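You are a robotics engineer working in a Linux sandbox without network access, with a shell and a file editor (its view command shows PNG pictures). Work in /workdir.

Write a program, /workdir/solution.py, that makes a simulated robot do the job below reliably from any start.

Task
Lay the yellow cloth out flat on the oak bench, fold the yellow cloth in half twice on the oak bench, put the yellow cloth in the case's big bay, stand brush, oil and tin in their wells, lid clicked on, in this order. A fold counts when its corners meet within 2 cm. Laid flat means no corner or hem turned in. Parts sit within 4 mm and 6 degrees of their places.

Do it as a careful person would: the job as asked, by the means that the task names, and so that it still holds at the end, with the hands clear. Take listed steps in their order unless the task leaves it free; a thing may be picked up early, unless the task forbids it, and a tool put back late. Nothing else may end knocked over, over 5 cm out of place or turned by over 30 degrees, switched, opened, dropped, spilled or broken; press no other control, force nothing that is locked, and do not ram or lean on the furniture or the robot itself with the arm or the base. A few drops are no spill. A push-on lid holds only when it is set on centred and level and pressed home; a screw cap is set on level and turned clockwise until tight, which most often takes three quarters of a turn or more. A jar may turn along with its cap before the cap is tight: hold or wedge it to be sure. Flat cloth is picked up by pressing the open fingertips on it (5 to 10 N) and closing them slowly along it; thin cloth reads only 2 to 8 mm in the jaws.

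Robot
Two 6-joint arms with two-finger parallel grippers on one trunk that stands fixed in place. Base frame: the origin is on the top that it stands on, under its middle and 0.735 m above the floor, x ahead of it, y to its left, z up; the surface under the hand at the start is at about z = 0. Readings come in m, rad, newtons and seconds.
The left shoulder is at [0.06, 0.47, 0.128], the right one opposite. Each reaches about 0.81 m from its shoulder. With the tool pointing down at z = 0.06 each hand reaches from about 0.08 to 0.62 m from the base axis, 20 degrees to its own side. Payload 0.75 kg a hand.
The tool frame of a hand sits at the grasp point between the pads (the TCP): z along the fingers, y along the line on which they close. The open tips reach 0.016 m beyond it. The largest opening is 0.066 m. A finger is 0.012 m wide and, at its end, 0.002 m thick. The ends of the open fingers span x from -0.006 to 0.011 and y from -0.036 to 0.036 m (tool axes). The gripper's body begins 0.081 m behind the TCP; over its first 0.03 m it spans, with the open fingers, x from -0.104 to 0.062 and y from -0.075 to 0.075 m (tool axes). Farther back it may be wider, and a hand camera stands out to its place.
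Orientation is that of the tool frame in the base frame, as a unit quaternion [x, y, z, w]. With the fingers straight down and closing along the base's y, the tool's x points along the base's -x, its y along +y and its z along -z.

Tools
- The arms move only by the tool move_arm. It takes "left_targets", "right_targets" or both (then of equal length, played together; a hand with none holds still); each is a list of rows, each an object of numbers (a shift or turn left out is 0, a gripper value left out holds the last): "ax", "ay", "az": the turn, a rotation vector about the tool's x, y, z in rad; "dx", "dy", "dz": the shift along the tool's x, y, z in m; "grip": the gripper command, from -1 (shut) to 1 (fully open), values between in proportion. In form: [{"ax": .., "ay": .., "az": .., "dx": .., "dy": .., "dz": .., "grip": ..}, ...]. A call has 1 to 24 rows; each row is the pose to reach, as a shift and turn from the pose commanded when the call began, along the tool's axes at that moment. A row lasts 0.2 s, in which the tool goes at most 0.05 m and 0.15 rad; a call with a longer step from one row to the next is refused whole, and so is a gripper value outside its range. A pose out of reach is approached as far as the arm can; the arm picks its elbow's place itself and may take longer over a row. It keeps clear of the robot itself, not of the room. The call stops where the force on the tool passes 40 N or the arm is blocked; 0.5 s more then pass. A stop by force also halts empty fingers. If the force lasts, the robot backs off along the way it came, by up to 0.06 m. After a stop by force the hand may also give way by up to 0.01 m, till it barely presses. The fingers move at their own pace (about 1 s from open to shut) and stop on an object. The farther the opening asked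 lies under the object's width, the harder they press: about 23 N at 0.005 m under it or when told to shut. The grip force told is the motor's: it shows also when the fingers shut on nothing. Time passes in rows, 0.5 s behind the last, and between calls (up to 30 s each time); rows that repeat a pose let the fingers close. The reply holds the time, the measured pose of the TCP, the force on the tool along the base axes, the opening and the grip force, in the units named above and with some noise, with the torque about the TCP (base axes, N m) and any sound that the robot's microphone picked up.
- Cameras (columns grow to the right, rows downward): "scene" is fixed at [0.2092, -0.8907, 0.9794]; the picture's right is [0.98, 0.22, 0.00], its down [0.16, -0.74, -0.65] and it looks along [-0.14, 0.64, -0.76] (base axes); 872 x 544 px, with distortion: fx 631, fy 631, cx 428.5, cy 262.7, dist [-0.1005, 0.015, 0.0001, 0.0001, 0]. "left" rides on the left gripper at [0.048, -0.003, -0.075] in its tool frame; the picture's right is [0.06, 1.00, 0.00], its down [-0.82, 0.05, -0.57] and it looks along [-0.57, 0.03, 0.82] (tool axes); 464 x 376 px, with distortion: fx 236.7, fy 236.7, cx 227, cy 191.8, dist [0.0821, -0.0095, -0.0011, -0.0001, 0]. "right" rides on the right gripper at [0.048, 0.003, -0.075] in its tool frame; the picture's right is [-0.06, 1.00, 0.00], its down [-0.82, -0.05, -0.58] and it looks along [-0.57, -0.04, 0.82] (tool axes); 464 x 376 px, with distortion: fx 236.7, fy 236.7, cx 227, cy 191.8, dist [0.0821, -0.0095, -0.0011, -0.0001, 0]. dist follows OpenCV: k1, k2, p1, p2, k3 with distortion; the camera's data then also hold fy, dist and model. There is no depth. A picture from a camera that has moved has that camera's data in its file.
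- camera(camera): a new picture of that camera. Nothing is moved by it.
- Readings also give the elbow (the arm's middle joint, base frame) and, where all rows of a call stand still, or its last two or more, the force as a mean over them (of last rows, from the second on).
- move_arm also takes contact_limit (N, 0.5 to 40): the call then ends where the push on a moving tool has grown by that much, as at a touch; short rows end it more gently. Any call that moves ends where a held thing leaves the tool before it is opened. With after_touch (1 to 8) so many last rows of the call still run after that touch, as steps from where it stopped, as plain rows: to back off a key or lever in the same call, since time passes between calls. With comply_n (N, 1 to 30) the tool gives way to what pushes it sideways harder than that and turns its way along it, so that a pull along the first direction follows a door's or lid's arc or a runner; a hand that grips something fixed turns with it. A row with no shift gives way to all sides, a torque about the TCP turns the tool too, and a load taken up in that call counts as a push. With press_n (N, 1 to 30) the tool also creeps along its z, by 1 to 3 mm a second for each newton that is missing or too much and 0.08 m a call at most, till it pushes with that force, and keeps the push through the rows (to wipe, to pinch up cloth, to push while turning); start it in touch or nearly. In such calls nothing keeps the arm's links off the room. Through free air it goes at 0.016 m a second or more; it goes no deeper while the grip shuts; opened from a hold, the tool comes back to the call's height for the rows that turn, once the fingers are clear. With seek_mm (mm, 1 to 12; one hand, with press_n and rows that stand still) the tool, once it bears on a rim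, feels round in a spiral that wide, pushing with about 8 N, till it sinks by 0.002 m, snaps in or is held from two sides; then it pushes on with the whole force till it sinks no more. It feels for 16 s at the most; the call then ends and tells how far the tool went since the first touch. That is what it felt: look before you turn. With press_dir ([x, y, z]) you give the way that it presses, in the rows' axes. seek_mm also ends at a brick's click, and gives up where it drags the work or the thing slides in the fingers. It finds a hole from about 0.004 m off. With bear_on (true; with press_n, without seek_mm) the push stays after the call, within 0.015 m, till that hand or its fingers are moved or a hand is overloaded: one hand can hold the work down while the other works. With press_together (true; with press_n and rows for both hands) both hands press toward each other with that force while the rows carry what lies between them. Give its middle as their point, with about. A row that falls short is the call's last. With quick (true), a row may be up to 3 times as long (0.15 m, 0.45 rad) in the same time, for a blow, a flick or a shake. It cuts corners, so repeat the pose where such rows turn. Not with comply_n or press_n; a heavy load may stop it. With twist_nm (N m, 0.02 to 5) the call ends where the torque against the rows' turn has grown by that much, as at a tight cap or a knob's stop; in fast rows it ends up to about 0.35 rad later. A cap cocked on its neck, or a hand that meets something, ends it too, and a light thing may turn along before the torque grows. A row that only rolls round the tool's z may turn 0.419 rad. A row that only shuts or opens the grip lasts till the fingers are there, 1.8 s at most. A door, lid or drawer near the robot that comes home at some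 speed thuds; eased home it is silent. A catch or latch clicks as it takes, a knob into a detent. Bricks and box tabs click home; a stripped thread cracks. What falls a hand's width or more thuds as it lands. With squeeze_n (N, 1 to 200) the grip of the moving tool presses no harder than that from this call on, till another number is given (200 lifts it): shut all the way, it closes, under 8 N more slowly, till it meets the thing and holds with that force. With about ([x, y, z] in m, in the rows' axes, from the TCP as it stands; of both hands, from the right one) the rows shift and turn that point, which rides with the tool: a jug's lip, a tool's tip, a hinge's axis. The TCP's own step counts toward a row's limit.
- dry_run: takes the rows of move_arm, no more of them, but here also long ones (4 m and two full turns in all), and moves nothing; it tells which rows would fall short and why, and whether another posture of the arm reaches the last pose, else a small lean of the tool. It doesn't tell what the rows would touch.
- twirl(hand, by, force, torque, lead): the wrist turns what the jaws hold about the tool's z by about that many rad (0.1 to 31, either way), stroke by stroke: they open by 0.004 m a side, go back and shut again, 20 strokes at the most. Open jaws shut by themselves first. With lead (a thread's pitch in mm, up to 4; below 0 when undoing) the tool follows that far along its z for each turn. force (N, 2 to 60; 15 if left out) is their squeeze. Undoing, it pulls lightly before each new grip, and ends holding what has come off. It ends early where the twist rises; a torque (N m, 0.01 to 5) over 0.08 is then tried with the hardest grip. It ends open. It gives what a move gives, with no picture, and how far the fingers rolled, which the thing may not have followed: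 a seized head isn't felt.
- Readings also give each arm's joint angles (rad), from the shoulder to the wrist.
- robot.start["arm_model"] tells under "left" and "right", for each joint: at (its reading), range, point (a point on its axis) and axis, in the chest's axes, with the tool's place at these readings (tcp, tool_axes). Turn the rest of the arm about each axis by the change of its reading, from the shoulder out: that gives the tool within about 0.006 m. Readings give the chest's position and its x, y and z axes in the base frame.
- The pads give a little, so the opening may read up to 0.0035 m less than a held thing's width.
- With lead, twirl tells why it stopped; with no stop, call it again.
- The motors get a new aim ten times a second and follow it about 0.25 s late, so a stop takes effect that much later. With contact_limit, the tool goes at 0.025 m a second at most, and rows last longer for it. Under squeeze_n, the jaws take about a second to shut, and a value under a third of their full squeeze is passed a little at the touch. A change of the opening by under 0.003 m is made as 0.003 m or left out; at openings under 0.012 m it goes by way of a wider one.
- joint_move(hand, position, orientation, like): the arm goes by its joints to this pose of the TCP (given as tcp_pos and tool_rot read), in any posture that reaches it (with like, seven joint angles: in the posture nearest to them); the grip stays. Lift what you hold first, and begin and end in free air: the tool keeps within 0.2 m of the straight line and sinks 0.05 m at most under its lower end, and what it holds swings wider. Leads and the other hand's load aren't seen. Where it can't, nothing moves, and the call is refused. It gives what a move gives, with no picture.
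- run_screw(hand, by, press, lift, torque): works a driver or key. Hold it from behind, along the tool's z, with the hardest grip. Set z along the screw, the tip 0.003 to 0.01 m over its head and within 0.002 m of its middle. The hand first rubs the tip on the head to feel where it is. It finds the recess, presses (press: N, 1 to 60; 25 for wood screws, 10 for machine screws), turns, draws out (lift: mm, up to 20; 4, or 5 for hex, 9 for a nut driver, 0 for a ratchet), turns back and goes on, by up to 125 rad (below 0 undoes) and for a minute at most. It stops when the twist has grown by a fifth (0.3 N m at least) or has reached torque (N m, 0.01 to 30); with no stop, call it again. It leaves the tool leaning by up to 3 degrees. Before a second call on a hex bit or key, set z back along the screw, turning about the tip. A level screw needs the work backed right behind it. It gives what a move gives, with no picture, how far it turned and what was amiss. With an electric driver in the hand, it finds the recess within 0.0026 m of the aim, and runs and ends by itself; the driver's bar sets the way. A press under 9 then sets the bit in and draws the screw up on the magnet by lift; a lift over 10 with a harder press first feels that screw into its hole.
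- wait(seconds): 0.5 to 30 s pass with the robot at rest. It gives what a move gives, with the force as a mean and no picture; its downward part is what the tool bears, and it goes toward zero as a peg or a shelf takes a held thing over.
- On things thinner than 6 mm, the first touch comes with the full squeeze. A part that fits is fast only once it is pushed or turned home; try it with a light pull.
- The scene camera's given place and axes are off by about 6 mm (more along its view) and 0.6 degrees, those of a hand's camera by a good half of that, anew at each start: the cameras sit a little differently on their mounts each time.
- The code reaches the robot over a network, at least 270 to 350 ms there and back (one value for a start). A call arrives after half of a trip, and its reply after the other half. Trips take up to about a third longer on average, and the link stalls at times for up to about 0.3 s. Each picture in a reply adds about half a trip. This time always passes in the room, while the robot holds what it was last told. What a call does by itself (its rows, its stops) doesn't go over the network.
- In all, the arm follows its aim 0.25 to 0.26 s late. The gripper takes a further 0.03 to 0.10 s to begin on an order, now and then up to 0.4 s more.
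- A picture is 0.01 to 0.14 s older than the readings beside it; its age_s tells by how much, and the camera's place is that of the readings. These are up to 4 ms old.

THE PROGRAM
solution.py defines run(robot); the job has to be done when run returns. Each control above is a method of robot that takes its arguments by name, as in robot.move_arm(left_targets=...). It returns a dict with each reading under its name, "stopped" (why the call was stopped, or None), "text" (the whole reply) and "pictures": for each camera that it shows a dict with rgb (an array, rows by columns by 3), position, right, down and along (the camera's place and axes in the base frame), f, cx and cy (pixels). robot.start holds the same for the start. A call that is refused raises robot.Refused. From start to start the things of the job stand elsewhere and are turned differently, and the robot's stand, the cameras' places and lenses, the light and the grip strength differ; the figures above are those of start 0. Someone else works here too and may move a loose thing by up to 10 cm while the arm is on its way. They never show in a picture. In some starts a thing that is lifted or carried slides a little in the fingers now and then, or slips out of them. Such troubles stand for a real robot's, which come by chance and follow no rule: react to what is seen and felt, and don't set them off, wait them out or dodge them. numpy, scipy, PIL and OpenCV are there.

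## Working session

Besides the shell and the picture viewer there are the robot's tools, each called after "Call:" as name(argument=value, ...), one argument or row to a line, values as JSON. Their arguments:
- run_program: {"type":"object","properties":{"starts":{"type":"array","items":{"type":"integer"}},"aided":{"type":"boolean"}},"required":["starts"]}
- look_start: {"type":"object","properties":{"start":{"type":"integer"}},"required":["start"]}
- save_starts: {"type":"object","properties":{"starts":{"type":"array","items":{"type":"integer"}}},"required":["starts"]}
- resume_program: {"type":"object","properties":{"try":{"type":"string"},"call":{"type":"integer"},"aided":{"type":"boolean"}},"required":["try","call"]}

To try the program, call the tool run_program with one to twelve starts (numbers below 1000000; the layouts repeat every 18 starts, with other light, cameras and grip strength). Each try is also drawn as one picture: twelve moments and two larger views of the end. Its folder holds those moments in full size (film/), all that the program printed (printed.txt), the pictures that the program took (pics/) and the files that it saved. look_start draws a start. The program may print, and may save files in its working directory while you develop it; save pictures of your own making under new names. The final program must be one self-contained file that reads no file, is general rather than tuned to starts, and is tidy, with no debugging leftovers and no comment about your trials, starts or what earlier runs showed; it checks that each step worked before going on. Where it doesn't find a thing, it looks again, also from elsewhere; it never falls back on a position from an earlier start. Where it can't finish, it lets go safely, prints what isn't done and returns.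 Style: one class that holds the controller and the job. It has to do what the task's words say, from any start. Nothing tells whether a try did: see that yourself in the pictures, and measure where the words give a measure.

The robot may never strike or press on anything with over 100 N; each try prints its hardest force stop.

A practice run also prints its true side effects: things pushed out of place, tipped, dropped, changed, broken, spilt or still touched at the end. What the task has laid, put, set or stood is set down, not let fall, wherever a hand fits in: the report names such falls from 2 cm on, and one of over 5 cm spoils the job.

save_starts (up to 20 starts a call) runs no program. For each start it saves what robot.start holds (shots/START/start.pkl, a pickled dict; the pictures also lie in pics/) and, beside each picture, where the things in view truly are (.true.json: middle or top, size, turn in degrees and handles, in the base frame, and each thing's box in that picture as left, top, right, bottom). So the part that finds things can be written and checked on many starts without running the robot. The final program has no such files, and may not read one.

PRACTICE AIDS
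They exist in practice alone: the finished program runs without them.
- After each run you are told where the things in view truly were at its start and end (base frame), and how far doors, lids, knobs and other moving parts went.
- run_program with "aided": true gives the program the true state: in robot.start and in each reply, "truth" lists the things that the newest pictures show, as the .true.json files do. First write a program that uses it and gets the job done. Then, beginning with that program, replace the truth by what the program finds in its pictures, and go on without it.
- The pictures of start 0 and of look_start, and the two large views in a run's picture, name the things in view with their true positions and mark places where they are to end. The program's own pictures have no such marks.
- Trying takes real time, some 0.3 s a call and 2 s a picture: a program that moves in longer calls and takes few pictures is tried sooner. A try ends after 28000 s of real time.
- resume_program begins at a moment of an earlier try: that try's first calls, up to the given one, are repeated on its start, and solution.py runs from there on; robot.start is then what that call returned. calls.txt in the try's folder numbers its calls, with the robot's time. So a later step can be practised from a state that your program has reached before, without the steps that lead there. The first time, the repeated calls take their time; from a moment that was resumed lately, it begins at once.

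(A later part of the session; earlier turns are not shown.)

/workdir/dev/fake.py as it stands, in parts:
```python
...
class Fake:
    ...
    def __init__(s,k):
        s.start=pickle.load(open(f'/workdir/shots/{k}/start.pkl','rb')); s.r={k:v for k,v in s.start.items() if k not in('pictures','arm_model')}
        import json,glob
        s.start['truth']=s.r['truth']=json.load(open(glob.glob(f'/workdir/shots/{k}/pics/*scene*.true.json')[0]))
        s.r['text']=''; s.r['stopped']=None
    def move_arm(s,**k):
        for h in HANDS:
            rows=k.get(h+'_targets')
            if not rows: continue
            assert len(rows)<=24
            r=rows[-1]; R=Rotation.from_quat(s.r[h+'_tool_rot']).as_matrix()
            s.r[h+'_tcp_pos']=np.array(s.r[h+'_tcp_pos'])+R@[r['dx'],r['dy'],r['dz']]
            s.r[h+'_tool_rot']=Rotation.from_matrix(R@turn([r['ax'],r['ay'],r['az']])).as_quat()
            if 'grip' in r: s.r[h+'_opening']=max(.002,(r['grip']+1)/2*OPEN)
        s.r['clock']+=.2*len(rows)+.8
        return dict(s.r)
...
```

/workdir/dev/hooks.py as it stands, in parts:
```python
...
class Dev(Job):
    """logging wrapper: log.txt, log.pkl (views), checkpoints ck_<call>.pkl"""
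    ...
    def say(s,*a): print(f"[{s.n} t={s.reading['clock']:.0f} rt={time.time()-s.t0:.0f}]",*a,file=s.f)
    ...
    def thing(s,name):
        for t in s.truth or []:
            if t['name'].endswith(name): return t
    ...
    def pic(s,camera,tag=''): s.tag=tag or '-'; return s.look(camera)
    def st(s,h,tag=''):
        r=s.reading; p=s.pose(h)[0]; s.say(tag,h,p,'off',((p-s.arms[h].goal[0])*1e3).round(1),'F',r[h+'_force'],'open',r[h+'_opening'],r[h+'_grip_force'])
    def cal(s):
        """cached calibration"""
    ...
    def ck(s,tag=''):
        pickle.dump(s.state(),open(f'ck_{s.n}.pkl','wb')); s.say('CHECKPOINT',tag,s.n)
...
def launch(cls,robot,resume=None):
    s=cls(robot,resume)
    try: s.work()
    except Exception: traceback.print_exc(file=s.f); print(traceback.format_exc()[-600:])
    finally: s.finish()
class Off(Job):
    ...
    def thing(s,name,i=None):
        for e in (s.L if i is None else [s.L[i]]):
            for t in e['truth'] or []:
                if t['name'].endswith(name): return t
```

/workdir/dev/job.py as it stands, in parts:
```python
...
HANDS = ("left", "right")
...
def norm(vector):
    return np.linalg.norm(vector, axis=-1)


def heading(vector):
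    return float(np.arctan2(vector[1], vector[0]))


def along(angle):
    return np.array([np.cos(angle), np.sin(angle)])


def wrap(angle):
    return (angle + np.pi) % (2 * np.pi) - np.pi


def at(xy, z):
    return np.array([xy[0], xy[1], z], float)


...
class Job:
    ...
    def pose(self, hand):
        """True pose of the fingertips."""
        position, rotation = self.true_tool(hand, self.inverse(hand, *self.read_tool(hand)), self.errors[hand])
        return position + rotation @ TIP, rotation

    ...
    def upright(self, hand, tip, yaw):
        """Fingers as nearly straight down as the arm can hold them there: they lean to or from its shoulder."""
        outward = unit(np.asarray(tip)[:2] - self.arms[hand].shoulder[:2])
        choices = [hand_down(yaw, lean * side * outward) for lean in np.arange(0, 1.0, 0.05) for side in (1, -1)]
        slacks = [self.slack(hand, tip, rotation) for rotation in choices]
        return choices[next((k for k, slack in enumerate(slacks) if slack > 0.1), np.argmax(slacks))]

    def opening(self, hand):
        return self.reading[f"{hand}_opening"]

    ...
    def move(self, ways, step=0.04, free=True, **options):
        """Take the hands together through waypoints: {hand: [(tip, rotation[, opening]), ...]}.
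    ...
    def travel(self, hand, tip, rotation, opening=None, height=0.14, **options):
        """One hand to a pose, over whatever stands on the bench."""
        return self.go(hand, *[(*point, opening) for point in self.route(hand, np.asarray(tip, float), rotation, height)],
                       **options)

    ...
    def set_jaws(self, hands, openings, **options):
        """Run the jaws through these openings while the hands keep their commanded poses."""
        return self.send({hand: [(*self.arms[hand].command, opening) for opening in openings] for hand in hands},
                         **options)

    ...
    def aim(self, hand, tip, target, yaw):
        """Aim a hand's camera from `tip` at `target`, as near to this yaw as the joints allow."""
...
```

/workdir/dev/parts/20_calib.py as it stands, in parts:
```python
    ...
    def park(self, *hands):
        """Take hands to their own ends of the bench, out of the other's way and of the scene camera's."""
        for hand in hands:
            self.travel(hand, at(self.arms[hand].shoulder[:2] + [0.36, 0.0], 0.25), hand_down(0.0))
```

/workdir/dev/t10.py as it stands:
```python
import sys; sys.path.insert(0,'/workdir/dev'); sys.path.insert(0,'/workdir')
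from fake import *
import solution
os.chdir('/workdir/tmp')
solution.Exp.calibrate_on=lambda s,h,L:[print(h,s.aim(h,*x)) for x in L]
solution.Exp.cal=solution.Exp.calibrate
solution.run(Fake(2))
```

```bash
cd /workdir; sed -i "s/s.r\['clock'\]+=.2\*len(rows)+.8/s.r['clock']+=.2*len(k.get('left_targets') or k['right_targets'])+.8/" dev/fake.py; python3 dev/t10.py; tail -5 tmp/log.txt | cut -c1-200
```

```text
Traceback (most recent call last):
  File "/workdir/dev/hooks.py", line 62, in launch
    try: s.work()
         ~~~~~~^^
  File "/workdir/solution.py", line 12, in work
    s.cal()
    ~~~~~^^
  File "/workdir/dev/job.py", line 679, in calibrate
    view = self.look("scene")
  File "/workdir/dev/hooks.py", line 27, in look
    v=Job.look(s,camera); cl=s.thing('cloth')
                             ~~~~~~~^^^^^^^^^
  File "/workdir/dev/hooks.py", line 25, in thing
    if t['name'].endswith(name): return t
       ~^^^^^^^^
TypeError: string indices must be integers, not 'str'

  File "/workdir/dev/hooks.py", line 25, in thing
    if t['name'].endswith(name): return t
       ~^^^^^^^^
TypeError: string indices must be integers, not 'str'
[5 t=2 rt=0] END
```

```bash
cd /workdir; python3 - <<'E'
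p='dev/fake.py'; s=open(p).read()
s=s.replace("s.r['text']=''","T=s.r['truth']; s.start['truth']=s.r['truth']=T if isinstance(T,list) else T['things']\n        s.r['text']=''")
open(p,'w').write(s)
E
python3 dev/t10.py; tail -5 tmp/log.txt | cut -c1-200
```

```text
right True
right True
right True
right True
right True
right True
left True
left True
left True
left True
left True
[39 t=63 rt=1]   pic 8 scene z0.08 ([[0.175, 0.096, 0.001], [0.123, 0.018, 0.001], [0.254, -0.007, 0.001], [0.268, 0.199, 0.002]], 0.3)
[40 t=64 rt=1]    ! ['']
[40 t=64 rt=1]  left [0.3019 0.218  0.0205] off [ 1.9 -2.   0.5] F [-0.5, 0.2, 0.7] open 0.002 0.1
[41 t=64 rt=1]   pic 9 scene z0.02 ([[0.175, 0.096, 0.001], [0.123, 0.018, 0.001], [0.254, -0.007, 0.001], [0.268, 0.199, 0.002]], 0.3)
[41 t=64 rt=1] END
```

Call:
run_program(
  starts=[2,3,4,7],
  aided=true,
)

```text
start 2: the program ran to its end; ended at 111 s after 65 calls; force stops 0; side effects: care cloth is still touched; picture: runs/009_start2/film.png
truly, at the start (base frame, m): yellow cloth middle [0.191, 0.071, 0.016], its own corners [[0.175, 0.096, 0.001], [0.123, 0.018, 0.001], [0.254, -0.007, 0.001], [0.268, 0.199, 0.002]], 30% lying open; case's big bay top [0.287, -0.29, 0.005], turned -90.0 degrees; small wax tin middle [0.169, 0.306, 0.013], turned -39.0 degrees; small oil bottle middle [0.013, 0.286, 0.04], turned 151.0 degrees; round polish brush middle [0.383, 0.238, 0.032], turned 80.0 degrees; small wax tin lid middle [0.306, 0.433, 0.006], turned -13.0 degrees; small carton of corners middle [0.59, -0.481, 0.025], turned -86.0 degrees; small carton of zip pulls middle [0.59, -0.403, 0.029], turned -90.0 degrees; small carton of sliders middle [0.59, -0.325, 0.033], turned -93.0 degrees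; small carton of clasps middle [0.59, 0.409, 0.029], turned -93.0 degrees; small carton of toggles middle [0.59, 0.331, 0.025], turned -85.0 degrees; small carton of strap ends middle [0.59, 0.487, 0.033], turned -91.0 degrees; care case middle [0.24, -0.29, 0.016], turned -90.0 degrees; small carton of key rings middle [0.59, 0.565, 0.025], turned -86.0 degrees
truly, at the end (base frame, m): yellow cloth middle [0.292, 0.055, 0.015], its own corners [[0.265, 0.068, 0.001], [0.297, -0.103, 0.001], [0.328, -0.042, 0.006], [0.3, 0.222, 0.002]], 38% lying open; oak bench top [0.225, 0.035, 0.0], turned -90.0 degrees; case's big bay top [0.287, -0.29, 0.005], turned -90.0 degrees; small wax tin middle [0.169, 0.306, 0.013], turned -39.0 degrees; small oil bottle middle [0.013, 0.286, 0.04], turned 151.0 degrees; round polish brush middle [0.383, 0.238, 0.032], turned 80.0 degrees; small wax tin lid middle [0.306, 0.433, 0.006], turned -13.0 degrees; small carton of corners middle [0.59, -0.481, 0.025], turned -86.0 degrees; small carton of zip pulls middle [0.59, -0.403, 0.029], turned -90.0 degrees; small carton of toggles middle [0.59, 0.331, 0.025], turned -85.0 degrees; small carton of sliders middle [0.59, -0.325, 0.033], turned -93.0 degrees; small carton of clasps middle [0.59, 0.409, 0.029], turned -93.0 degrees; care case middle [0.24, -0.29, 0.016], turned -90.0 degrees; small carton of strap ends middle [0.59, 0.487, 0.033], turned -91.0 degrees

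start 3: the program ran to its end; ended at 110 s after 65 calls; force stops 0; side effects: care cloth is still touched; picture: runs/009_start3/film.png
truly, at the start (base frame, m): yellow cloth middle [0.19, 0.047, 0.019], its own corners [[0.139, 0.078, 0.001], [0.138, -0.014, 0.001], [0.257, 0.028, 0.001], [0.238, 0.2, 0.001]], 28% lying open; oak bench top [0.225, 0.035, 0.0], turned -90.0 degrees; case's big bay top [0.287, -0.29, 0.005], turned -90.0 degrees; small wax tin middle [0.013, 0.24, 0.013], turned -141.0 degrees; small oil bottle middle [0.24, 0.362, 0.04], turned -108.0 degrees; round polish brush middle [0.26, 0.246, 0.032], turned 51.0 degrees; small wax tin lid middle [0.233, 0.436, 0.006], turned -157.0 degrees; small carton of corners middle [0.59, -0.481, 0.025], turned -86.0 degrees; small carton of zip pulls middle [0.59, -0.403, 0.029], turned -90.0 degrees; small carton of sliders middle [0.59, -0.325, 0.033], turned -93.0 degrees; care case middle [0.24, -0.29, 0.016], turned -90.0 degrees; small carton of toggles middle [0.59, 0.331, 0.025], turned -85.0 degrees; small carton of clasps middle [0.59, 0.409, 0.029], turned -93.0 degrees; small carton of strap ends middle [0.59, 0.487, 0.033], turned -91.0 degrees; small carton of key rings middle [0.59, 0.565, 0.025], turned -86.0 degrees
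truly, at the end (base frame, m): yellow cloth middle [0.299, 0.053, 0.014], its own corners [[0.268, 0.001, 0.004], [0.297, -0.062, 0.001], [0.315, -0.032, 0.001], [0.306, 0.232, 0.006]], 40% lying open; oak bench top [0.225, 0.035, 0.0], turned -90.0 degrees; case's big bay top [0.287, -0.29, 0.005], turned -90.0 degrees; small wax tin middle [0.013, 0.24, 0.013], turned -141.0 degrees; small oil bottle middle [0.24, 0.362, 0.04], turned -108.0 degrees; round polish brush middle [0.26, 0.246, 0.032], turned 51.0 degrees; small wax tin lid middle [0.233, 0.436, 0.006], turned -157.0 degrees; small carton of corners middle [0.59, -0.481, 0.025], turned -86.0 degrees; small carton of zip pulls middle [0.59, -0.403, 0.029], turned -90.0 degrees; small carton of toggles middle [0.59, 0.331, 0.025], turned -85.0 degrees; small carton of sliders middle [0.59, -0.325, 0.033], turned -93.0 degrees; small carton of clasps middle [0.59, 0.409, 0.029], turned -93.0 degrees; care case middle [0.24, -0.29, 0.016], turned -90.0 degrees; small carton of strap ends middle [0.59, 0.487, 0.033], turned -91.0 degrees

start 4: the program ran to its end; ended at 117 s after 65 calls; force stops 0; side effects: none; picture: runs/009_start4/film.png
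truly, at the start (base frame, m): yellow cloth middle [0.21, 0.066, 0.022], its own corners [[0.178, 0.1, 0.001], [0.143, -0.011, 0.001], [0.245, 0.009, 0.001], [0.289, 0.169, 0.001]], 26% lying open; oak bench top [0.225, 0.035, 0.0], turned -90.0 degrees; case's big bay top [0.287, -0.29, 0.005], turned -90.0 degrees; small wax tin middle [0.179, 0.327, 0.013], turned 1.0 degrees; small oil bottle middle [0.396, 0.329, 0.04], turned -97.0 degrees; round polish brush middle [0.12, 0.235, 0.032], turned 133.0 degrees; small wax tin lid middle [0.021, 0.256, 0.006], turned -70.0 degrees; small carton of corners middle [0.59, -0.481, 0.025], turned -86.0 degrees; small carton of zip pulls middle [0.59, -0.403, 0.029], turned -90.0 degrees; small carton of sliders middle [0.59, -0.325, 0.033], turned -93.0 degrees; care case middle [0.24, -0.29, 0.016], turned -90.0 degrees; small carton of toggles middle [0.59, 0.331, 0.025], turned -85.0 degrees
truly, at the end (base frame, m): yellow cloth middle [0.217, 0.072, 0.019], its own corners [[0.178, 0.107, 0.001], [0.145, -0.012, 0.001], [0.258, -0.005, 0.001], [0.284, 0.182, 0.001]], 28% lying open; case's big bay top [0.287, -0.29, 0.005], turned -90.0 degrees; small wax tin middle [0.179, 0.327, 0.013], turned 1.0 degrees; small oil bottle middle [0.396, 0.329, 0.04], turned -97.0 degrees; round polish brush middle [0.12, 0.235, 0.032], turned 133.0 degrees; small wax tin lid middle [0.021, 0.256, 0.006], turned -70.0 degrees; small carton of corners middle [0.59, -0.481, 0.025], turned -86.0 degrees; small carton of zip pulls middle [0.59, -0.403, 0.029], turned -90.0 degrees; small carton of toggles middle [0.59, 0.331, 0.025], turned -85.0 degrees; small carton of sliders middle [0.59, -0.325, 0.033], turned -93.0 degrees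; small carton of clasps middle [0.59, 0.409, 0.029], turned -93.0 degrees; care case middle [0.24, -0.29, 0.016], turned -90.0 degrees; small carton of strap ends middle [0.59, 0.487, 0.033], turned -91.0 degrees; small carton of key rings middle [0.59, 0.565, 0.025], turned -86.0 degrees

start 7: the program ran to its end; ended at 121 s after 65 calls; force stops 0; side effects: care cloth is still touched; picture: runs/009_start7/film.png
truly, at the start (base frame, m): yellow cloth middle [0.212, 0.015, 0.014], its own corners [[0.174, 0.025, 0.001], [0.156, -0.068, 0.001], [0.34, -0.016, 0.001], [0.203, 0.177, 0.001]], 37% lying open; oak bench top [0.225, 0.035, 0.0], turned -90.0 degrees; case's big bay top [0.287, -0.29, 0.005], turned -90.0 degrees; small wax tin middle [0.245, 0.31, 0.013], turned -106.0 degrees; small oil bottle middle [0.242, 0.413, 0.04], turned 41.0 degrees; round polish brush middle [0.06, 0.328, 0.032], turned -37.0 degrees; small wax tin lid middle [0.359, 0.243, 0.006], turned 74.0 degrees; small carton of corners middle [0.59, -0.481, 0.025], turned -86.0 degrees; small carton of zip pulls middle [0.59, -0.403, 0.029], turned -90.0 degrees; small carton of sliders middle [0.59, -0.325, 0.033], turned -93.0 degrees; care case middle [0.24, -0.29, 0.016], turned -90.0 degrees; small carton of toggles middle [0.59, 0.331, 0.025], turned -85.0 degrees
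truly, at the end (base frame, m): yellow cloth middle [0.288, 0.059, 0.016], its own corners [[0.262, 0.033, 0.015], [0.285, -0.065, 0.004], [0.279, -0.043, 0.02], [0.307, 0.231, 0.008]], 35% lying open; oak bench top [0.225, 0.035, 0.0], turned -90.0 degrees; case's big bay top [0.287, -0.29, 0.005], turned -90.0 degrees; small wax tin middle [0.245, 0.31, 0.013], turned -106.0 degrees; small oil bottle middle [0.242, 0.413, 0.04], turned 41.0 degrees; round polish brush middle [0.06, 0.328, 0.032], turned -37.0 degrees; small wax tin lid middle [0.359, 0.243, 0.006], turned 74.0 degrees; small carton of corners middle [0.59, -0.481, 0.025], turned -86.0 degrees; small carton of zip pulls middle [0.59, -0.403, 0.029], turned -90.0 degrees; small carton of toggles middle [0.59, 0.331, 0.025], turned -85.0 degrees; small carton of sliders middle [0.59, -0.325, 0.033], turned -93.0 degrees; small carton of clasps middle [0.59, 0.409, 0.029], turned -93.0 degrees; care case middle [0.24, -0.29, 0.016], turned -90.0 degrees; small carton of strap ends middle [0.59, 0.487, 0.033], turned -91.0 degrees
```

```bash
cd /workdir; grep -v "calibrate" runs/009_start2/log.txt | cut -c1-200; grep -h "touch\|closed\|lift" runs/009_start[347]/log.txt | grep -v '!' | cut -c1-170; python3 dev/show.py 2,3,7 "[-8,-7,-6,-5,-4,-3,-2,-1]" 6 330
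```

```text
[40 t=72 rt=92] [('s', 203, 0.5), ('r', 98, 0.7), ('r', 163, 0.6), ('r', 92, 0.4), ('r', 160, 0.4), ('r', 120, 1.1), ('r', 152, 0.6), ('l', 171, 0.8), ('l', 180, 0.8), ('l', 161, 1.4), ('l', 166, 0.7)
[42 t=78 rt=98] case [ 0.2431 -0.2944 -0.0024]
[42 t=78 rt=98] left [ 12.   5.  -4. -28.  15.  -4.   1.   3.   5.   2.   8.  -2.  -0.   0.  -3.]
[42 t=78 rt=98] right [ 24.  -7.  -1. -77. -22. -41.  -1.  -2.  -2.  -3.  -1.  -4.  -0.   1.   1.]
[42 t=78 rt=98] scene [ -9.   4. -10.  -1.  -4.   4.]
[43 t=78 rt=100]   pic 12 scene - ([[0.175, 0.096, 0.001], [0.123, 0.018, 0.001], [0.254, -0.007, 0.001], [0.268, 0.199, 0.002]], 0.3)
[45 t=84 rt=104] over left [0.2533 0.1752 0.0118] off [-0.2  0.2 -0.2] F [0.7, -1.0, 3.3] open 0.04 0.1
[46 t=86 rt=107]    ! ["stopped in row 3 (left hand): the force on the tool changed by as much as was asked; the commanded pose now lies on the row's line, as far along as th"]
[46 t=86 rt=107] touch left [0.2538 0.1744 0.005 ] off [ 0.2 -0.6 17. ] F [0.2, -0.5, 1.4] open 0.04 0.1
[47 t=90 rt=117] closed left [0.2535 0.1734 0.0051] off [-0.  -1.6 17.1] F [-0.5, 0.1, 9.7] open 0.002 18.7
[48 t=91 rt=122] lift left [0.2526 0.1745 0.0462] off [-1.  -0.5 -3.8] F [0.0, -0.5, -4.3] open 0.002 18.3
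[48 t=91 rt=122] CHECKPOINT pinched 48
[49 t=93 rt=130]  left [0.2135 0.1064 0.1988] off [ 1.6  0.8 -1.2] F [-1.6, 7.7, -3.1] open 0.002 18.5
[50 t=93 rt=133]   pic 13 scene z0.2 ([[0.173, 0.098, 0.001], [0.124, 0.017, 0.001], [0.264, -0.002, 0.011], [0.214, 0.114, 0.183]], 0.2)
[51 t=95 rt=140]  left [0.1914 0.0713 0.3006] off [0.4 0.3 0.6] F [-3.2, 9.8, -6.0] open 0.002 17.8
[52 t=95 rt=143]   pic 14 scene z0.3 ([[0.197, 0.113, 0.045], [0.133, 0.008, 0.025], [0.244, 0.05, 0.022], [0.193, 0.08, 0.286]], 0.15)
[53 t=97 rt=147]  left [0.1889 0.0703 0.3788] off [-2.1 -0.7 -1.2] F [0.5, -0.9, -4.1] open 0.002 18.5
[54 t=97 rt=149]   pic 15 scene z0.38 ([[0.196, 0.11, 0.118], [0.211, -0.005, 0.001], [0.221, 0.074, 0.101], [0.192, 0.078, 0.362]], 0.15)
[56 t=102 rt=160]  left [ 0.2685 -0.0777  0.4212] off [-1.5  2.3  1.2] F [-2.8, 3.8, -1.4] open 0.002 18.7
[57 t=102 rt=162]   pic 16 scene top ([[0.26, -0.07, 0.153], [0.288, -0.113, 0.034], [0.292, -0.121, 0.159], [0.278, -0.079, 0.405]], 0.14)
[58 t=104 rt=167]  left [ 0.2994 -0.0222  0.3032] off [-0.6 -2.2  3.2] F [-4.7, 9.6, -7.5] open 0.0018 19.0
[59 t=104 rt=169]   pic 17 scene z0.3 ([[0.311, 0.024, 0.037], [0.294, -0.114, 0.001], [0.319, -0.049, 0.027], [0.306, -0.02, 0.286]], 0.14)
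[60 t=106 rt=175]  left [0.3023 0.06   0.1754] off [ 2.3 -0.  -4.6] F [4.9, -9.4, 1.7] open 0.0018 18.5
[61 t=106 rt=177]   pic 18 scene z0.18 ([[0.288, 0.044, 0.001], [0.294, -0.114, 0.001], [0.327, -0.059, 0.01], [0.305, 0.066, 0.157]], 0.22)
[62 t=108 rt=183]  left [0.2993 0.139  0.0813] off [-0.7 -1.   1.3] F [5.6, -7.5, -0.9] open 0.0018 18.4
[63 t=108 rt=185]   pic 19 scene z0.08 ([[0.287, 0.043, 0.001], [0.294, -0.114, 0.001], [0.33, -0.061, 0.01], [0.298, 0.143, 0.062]], 0.29)
[64 t=110 rt=191]  left [0.3016 0.22   0.0213] off [ 1.6 -0.   1.3] F [5.3, -7.1, -1.8] open 0.0018 18.8
[65 t=110 rt=195]   pic 20 scene z0.02 ([[0.265, 0.068, 0.001], [0.297, -0.103, 0.001], [0.328, -0.042, 0.007], [0.3, 0.222, 0.002]], 0.38)
[65 t=110 rt=195] END
[46 t=86 rt=108] touch left [0.2301 0.1718 0.0078] off [ 0.5 -1.5 19.8] F [1.1, -2.4, 3.0] open 0.0401 0.0
[47 t=89 rt=118] closed left [0.2306 0.1713 0.0079] off [ 1.  -2.  19.9] F [2.3, -4.6, 8.2] open 0.0018 26.2
[48 t=90 rt=121] lift left [0.2287 0.174  0.0497] off [-0.9  0.7 -0.3] F [-0.8, -0.4, -4.7] open 0.0018 25.6
[46 t=87 rt=115] touch left [0.272  0.1449 0.0068] off [ 0.1 -1.9 18.8] F [2.6, -2.5, 3.9] open 0.04 0.0
[47 t=95 rt=146] closed left [0.2712 0.1437 0.0069] off [-0.8 -3.1 18.9] F [-0.4, -1.8, 10.2] open 0.0072 4.1
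[48 t=97 rt=151] lift left [0.2718 0.1463 0.0483] off [-0.2 -0.5 -1.7] F [-0.6, -0.7, 0.1] open 0.0 16.0
[46 t=86 rt=108] touch left [0.205  0.1489 0.0044] off [ 0.5 -0.2 16.4] F [0.6, 0.0, 3.0] open 0.0403 0.2
[47 t=99 rt=141] closed left [0.2062 0.1451 0.0043] off [ 1.7 -3.9 16.3] F [-0.1, 1.7, 8.4] open 0.0021 17.7
[48 t=100 rt=146] lift left [0.2054 0.1469 0.0484] off [ 0.8 -2.1 -1.6] F [1.2, -0.5, -4.4] open 0.0021 17.7
```

View /workdir/tmp/a.png

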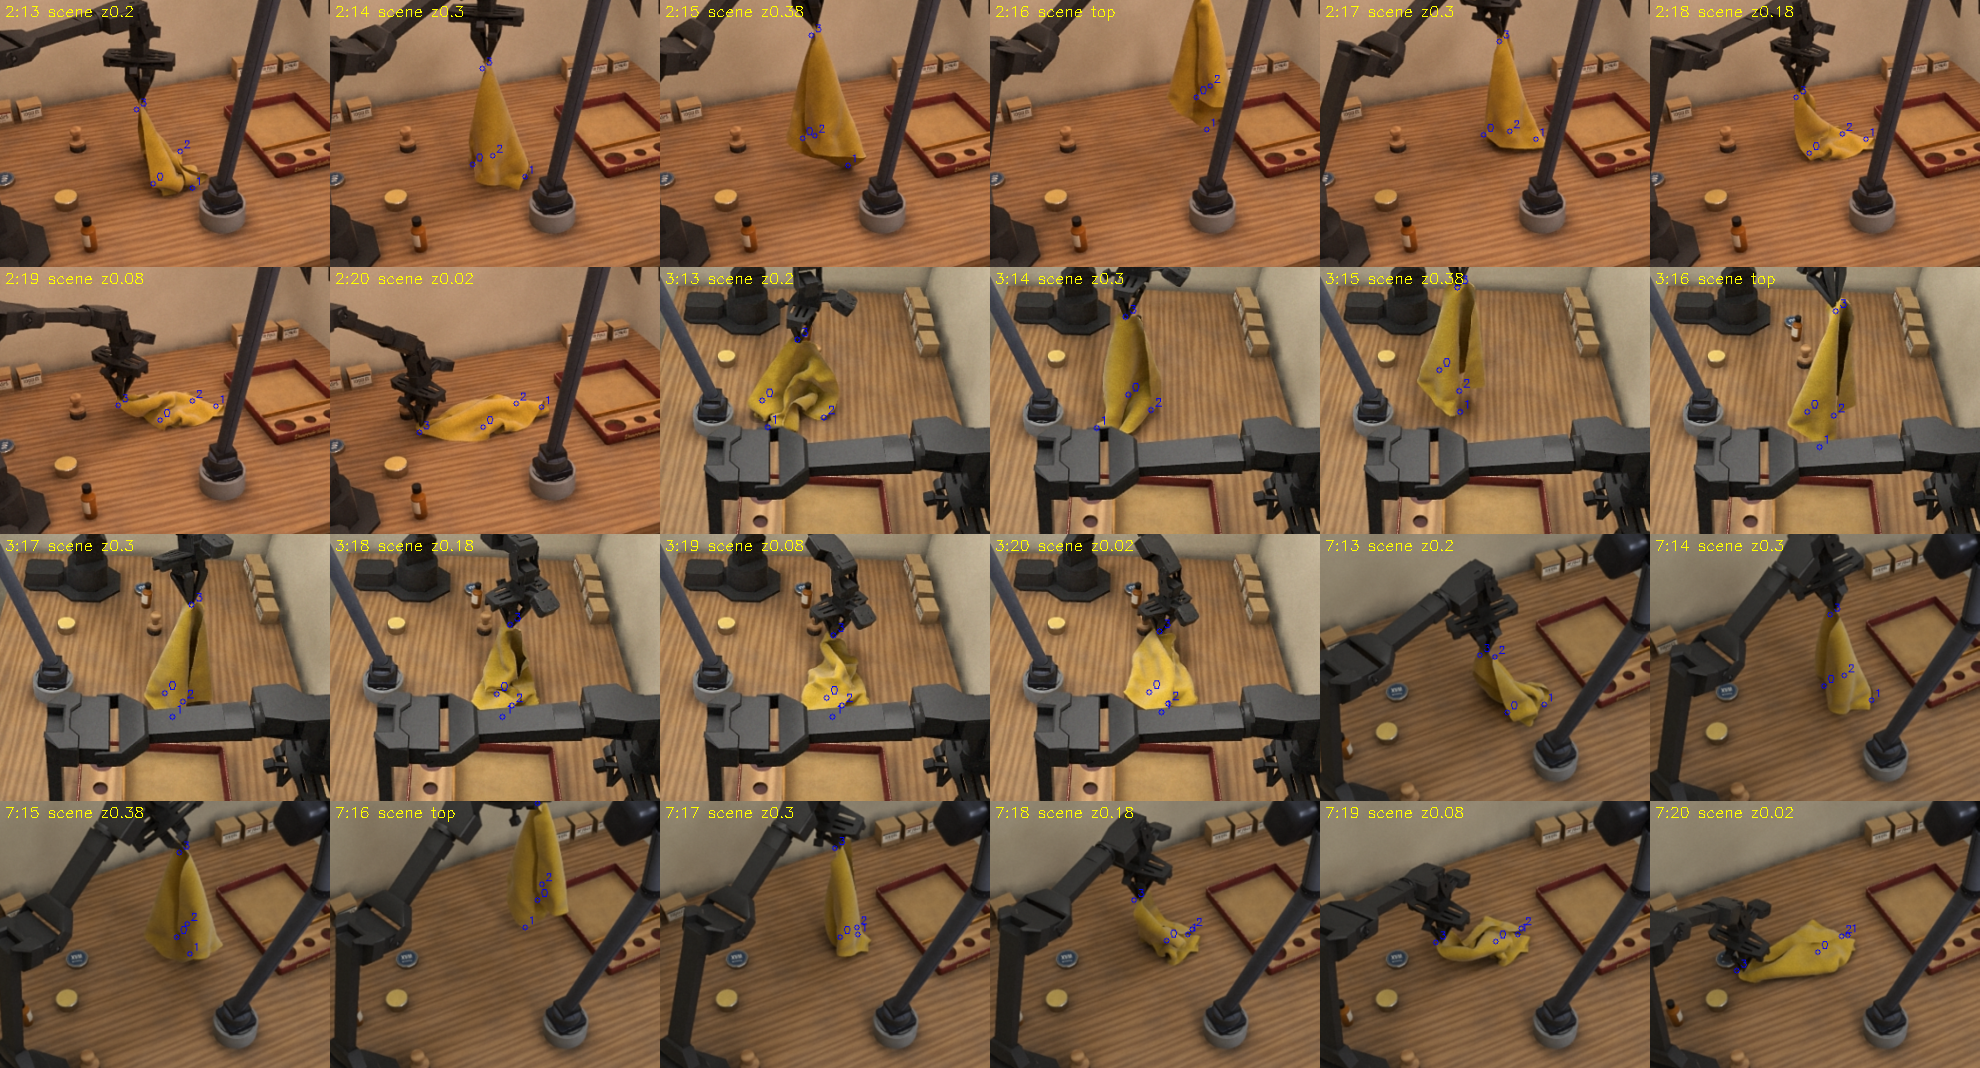

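```bash
cd /workdir
cat > solution.py <<'E'
import sys; sys.path.insert(0,'/workdir/dev')
from hooks import *
class Exp(Dev):
    def pinch(s,h,xy,yaw,opening=0.045):
        R=s.upright(h,at(xy,0.0),yaw)
        s.travel(h,at(xy,0.02),R,opening,height=0.10)
        r=s.go(h,(at(xy,-0.012),R),step=0.006,contact_limit=4); s.st(h,'touch')
        s.set_jaws([h],[opening]*2+list(np.linspace(opening,0,6))+[0],press_n=6); s.st(h,'closed')
        s.set_jaws([h],[0,0]); 
        s.go(h,(at(xy,0.015),R)); s.st(h,'lift')
        return s.opening(h)>0.001
    def both(s,mid,half,z,yaws):
        return {h:(at(mid+np.array([0,g*half]),z),s.upright(h,at(mid+np.array([0,g*half]),z),yaws[h])) for h,g in zip(HANDS,(1,-1))}
    def spread(s,P,D,centre):
        v=P['left']-P['right']; side=np.sign(np.array([v[1],-v[0]])@(centre-(P['left']+P['right'])/2))
        yaws={}
        for h,g in zip(HANDS,(1,-1)):
            final=heading([side,-g]); change=wrap(final-D[h]); w=heading(P[h]-s.arms[h].shoulder[:2])
            yaw=min((w+wrap(D[h]+k*np.pi/2-w) for k in (1,-1)),key=lambda y:max(abs(y-w),abs(y+change-w)))
            yaws[h]=yaw+change; s.say(h,'yaw',yaw,yaws[h])
            if not s.pinch(h,P[h],yaw,0.04):
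                s.pic(h,'miss'); assert s.pinch(h,P[h]+0.008*along(D[h]),yaw,0.055)
            s.pic(h,'pinched')
        half=norm(v)/2; x0=0.30+side*0.2
        def go(L,**k): return s.move({h:[l[h] for l in L] for h in HANDS},**k)
        go([s.both(np.array([.3,.04]),half,0.2,yaws),s.both(np.array([.3,.04]),half,0.34,yaws)]); s.st('left'); s.st('right')
        go([s.both(np.array([.3,.04]),0.2,0.34,yaws)],step=0.005,contact_limit=4); s.st('left','taut'); s.st('right','taut')
        d=norm(s.pose('left')[0]-s.pose('right')[0]); s.say('span',d); s.pic('scene','taut')
        half=d/2-0.006
        go([s.both(np.array([x0,.04]),half,0.33,yaws)]); s.st('left'); s.st('right')
        go([s.both(np.array([x0-side*dx,.04]),half,z,yaws) for dx,z in ((0.08,0.25),(0.2,0.13),(0.32,0.03),(0.36,0.008))],step=0.025); s.st('left'); s.st('right')
        s.pic('scene','laid')
        s.set_jaws(HANDS,[0.02,0.04,0.04,0.04])
        go([s.both(np.array([x0-side*.36,.04]),half,0.1,yaws)])
        s.park('right'); s.aim('left',[.3,.1,.33],[.3,.04,0],-1.2); s.pic('left','result'); s.pic('scene','result')
    def work(s):
        s.cal()
        s.pic('scene')
        for it,pair in enumerate(((3,2),(0,1))):
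            C=np.array(s.thing('cloth')['own_corners'])[:,:2]; c=np.array(s.thing('cloth')['centre'])[:2]
            pair=sorted(pair,key=lambda k:-C[k,1])
            D={h:heading(c-C[k]) for h,k in zip(HANDS,pair)}
            s.spread({h:C[k]+0.026*along(D[h]) for h,k in zip(HANDS,pair)},D,c)
            s.ck('spread')
def run(robot): launch(Exp,robot)
E
sed -i 's/print(h,s.aim(h,\*x))/s.aim(h,*x)/' dev/t10.py; python3 dev/t10.py; tail -2 tmp/log.txt | cut -c1-200
```

```text
[67 t=133 rt=1] CHECKPOINT spread 67
[67 t=133 rt=1] END
```

Call:
run_program(
  starts=[2,3,7],
  aided=true,
)

```text
start 2: the program ran to its end; ended at 107 s after 51 calls; force stops 0; side effects: care cloth is still touched; picture: runs/010_start2/film.png
truly, at the start (base frame, m): yellow cloth middle [0.191, 0.071, 0.016], its own corners [[0.175, 0.096, 0.001], [0.123, 0.018, 0.001], [0.254, -0.007, 0.001], [0.268, 0.199, 0.002]], 30% lying open; case's big bay top [0.287, -0.29, 0.005], turned -90.0 degrees; small wax tin middle [0.169, 0.306, 0.013], turned -39.0 degrees; small oil bottle middle [0.013, 0.286, 0.04], turned 151.0 degrees; round polish brush middle [0.383, 0.238, 0.032], turned 80.0 degrees; small wax tin lid middle [0.306, 0.433, 0.006], turned -13.0 degrees; small carton of corners middle [0.59, -0.481, 0.025], turned -86.0 degrees; small carton of zip pulls middle [0.59, -0.403, 0.029], turned -90.0 degrees; small carton of sliders middle [0.59, -0.325, 0.033], turned -93.0 degrees; small carton of clasps middle [0.59, 0.409, 0.029], turned -93.0 degrees; small carton of toggles middle [0.59, 0.331, 0.025], turned -85.0 degrees; small carton of strap ends middle [0.59, 0.487, 0.033], turned -91.0 degrees; care case middle [0.24, -0.29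, 0.016], turned -90.0 degrees; small carton of key rings middle [0.59, 0.565, 0.025], turned -86.0 degrees
truly, at the end (base frame, m): yellow cloth middle [0.336, 0.064, 0.007], its own corners [[0.218, 0.169, 0.002], [0.211, 0.047, 0.002], [0.489, -0.046, 0.001], [0.473, 0.18, 0.001]], 59% lying open; oak bench top [0.225, 0.035, 0.0], turned -90.0 degrees; case's big bay top [0.287, -0.29, 0.005], turned -90.0 degrees; small wax tin middle [0.169, 0.306, 0.013], turned -39.0 degrees; small oil bottle middle [0.013, 0.286, 0.04], turned 151.0 degrees; round polish brush middle [0.383, 0.238, 0.032], turned 80.0 degrees; small wax tin lid middle [0.306, 0.433, 0.006], turned -13.0 degrees; care case middle [0.24, -0.29, 0.016], turned -90.0 degrees; small carton of toggles middle [0.59, 0.331, 0.025], turned -85.0 degrees
Traceback (most recent call last):
  File "/workdir/dev/hooks.py", line 62, in launch
    try: s.work()
         ~~~~~~^^
  File "solution.py", line 43, in work
    s.spread({h:C[k]+0.026*along(D[h]) for h,k in zip(HANDS,pair)},D,c)
    ~~~~~~~~^^^^^^^^^^^^^^^^^^^^^^^^^^^^^^^^^^^^^^^^^^^^^^^^^^^^^^^^^^^
  File "solution.py", line 22, in spread
    s.pic(h,'miss'); assert s.pinch(h,P[h]+0.008*along(D[h]),yaw,0.055)
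                            ~~~~~~~^^^^^^^^^^^^^^^^^^^^^^^^^^^^^^^^^^^^
AssertionError

start 3: the program ran to its end; ended at 37 s after 22 calls; force stops 0; side effects: care cloth is still touched; picture: runs/010_start3/film.png
truly, at the start (base frame, m): yellow cloth middle [0.19, 0.047, 0.019], its own corners [[0.139, 0.078, 0.001], [0.138, -0.014, 0.001], [0.257, 0.028, 0.001], [0.238, 0.2, 0.001]], 28% lying open; oak bench top [0.225, 0.035, 0.0], turned -90.0 degrees; case's big bay top [0.287, -0.29, 0.005], turned -90.0 degrees; small wax tin middle [0.013, 0.24, 0.013], turned -141.0 degrees; small oil bottle middle [0.24, 0.362, 0.04], turned -108.0 degrees; round polish brush middle [0.26, 0.246, 0.032], turned 51.0 degrees; small wax tin lid middle [0.233, 0.436, 0.006], turned -157.0 degrees; small carton of corners middle [0.59, -0.481, 0.025], turned -86.0 degrees; small carton of zip pulls middle [0.59, -0.403, 0.029], turned -90.0 degrees; small carton of sliders middle [0.59, -0.325, 0.033], turned -93.0 degrees; care case middle [0.24, -0.29, 0.016], turned -90.0 degrees; small carton of toggles middle [0.59, 0.331, 0.025], turned -85.0 degrees; small carton of clasps middle [0.59, 0.409, 0.029], turned -93.0 degrees; small carton of strap ends middle [0.59, 0.487, 0.033], turned -91.0 degrees; small carton of key rings middle [0.59, 0.565, 0.025], turned -86.0 degrees
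truly, at the end (base frame, m): yellow cloth middle [0.194, 0.053, 0.017], its own corners [[0.132, 0.079, 0.001], [0.138, -0.014, 0.001], [0.257, 0.028, 0.001], [0.23, 0.183, 0.001]], 30% lying open; oak bench top [0.225, 0.035, 0.0], turned -90.0 degrees; case's big bay top [0.287, -0.29, 0.005], turned -90.0 degrees; small wax tin middle [0.013, 0.24, 0.013], turned -141.0 degrees; round polish brush middle [0.26, 0.246, 0.032], turned 51.0 degrees; care case middle [0.24, -0.29, 0.016], turned -90.0 degrees; small carton of toggles middle [0.59, 0.331, 0.025], turned -85.0 degrees; small carton of clasps middle [0.59, 0.409, 0.029], turned -93.0 degrees
Traceback (most recent call last):
  File "/workdir/dev/hooks.py", line 62, in launch
    try: s.work()
         ~~~~~~^^
  File "solution.py", line 43, in work
    s.spread({h:C[k]+0.026*along(D[h]) for h,k in zip(HANDS,pair)},D,c)
    ~~~~~~~~^^^^^^^^^^^^^^^^^^^^^^^^^^^^^^^^^^^^^^^^^^^^^^^^^^^^^^^^^^^
  File "solution.py", line 22, in spread
    s.pic(h,'miss'); assert s.pinch(h,P[h]+0.008*along(D[h]),yaw,0.055)
                            ~~~~~~~^^^^^^^^^^^^^^^^^^^^^^^^^^^^^^^^^^^^
AssertionError

start 7: the program ran to its end; ended at 123 s after 57 calls; force stops 0; side effects: none; picture: runs/010_start7/film.png
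truly, at the start (base frame, m): yellow cloth middle [0.212, 0.015, 0.014], its own corners [[0.174, 0.025, 0.001], [0.156, -0.068, 0.001], [0.34, -0.016, 0.001], [0.203, 0.177, 0.001]], 37% lying open; oak bench top [0.225, 0.035, 0.0], turned -90.0 degrees; case's big bay top [0.287, -0.29, 0.005], turned -90.0 degrees; small wax tin middle [0.245, 0.31, 0.013], turned -106.0 degrees; small oil bottle middle [0.242, 0.413, 0.04], turned 41.0 degrees; round polish brush middle [0.06, 0.328, 0.032], turned -37.0 degrees; small wax tin lid middle [0.359, 0.243, 0.006], turned 74.0 degrees; small carton of corners middle [0.59, -0.481, 0.025], turned -86.0 degrees; small carton of zip pulls middle [0.59, -0.403, 0.029], turned -90.0 degrees; small carton of sliders middle [0.59, -0.325, 0.033], turned -93.0 degrees; care case middle [0.24, -0.29, 0.016], turned -90.0 degrees; small carton of toggles middle [0.59, 0.331, 0.025], turned -85.0 degrees
truly, at the end (base frame, m): yellow cloth middle [0.244, 0.065, 0.002], its own corners [[0.128, 0.211, 0.001], [0.093, -0.084, 0.001], [0.4, -0.081, 0.007], [0.388, 0.219, 0.001]], 94% lying open; oak bench top [0.225, 0.035, 0.0], turned -90.0 degrees; case's big bay top [0.287, -0.29, 0.005], turned -90.0 degrees; small wax tin middle [0.245, 0.31, 0.013], turned -106.0 degrees; small oil bottle middle [0.242, 0.413, 0.04], turned 41.0 degrees; round polish brush middle [0.06, 0.328, 0.032], turned -37.0 degrees; small wax tin lid middle [0.359, 0.243, 0.006], turned 74.0 degrees; small carton of corners middle [0.59, -0.481, 0.025], turned -86.0 degrees; small carton of zip pulls middle [0.59, -0.403, 0.029], turned -90.0 degrees; small carton of sliders middle [0.59, -0.325, 0.033], turned -93.0 degrees; care case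 middle [0.24, -0.29, 0.016], turned -90.0 degrees
```

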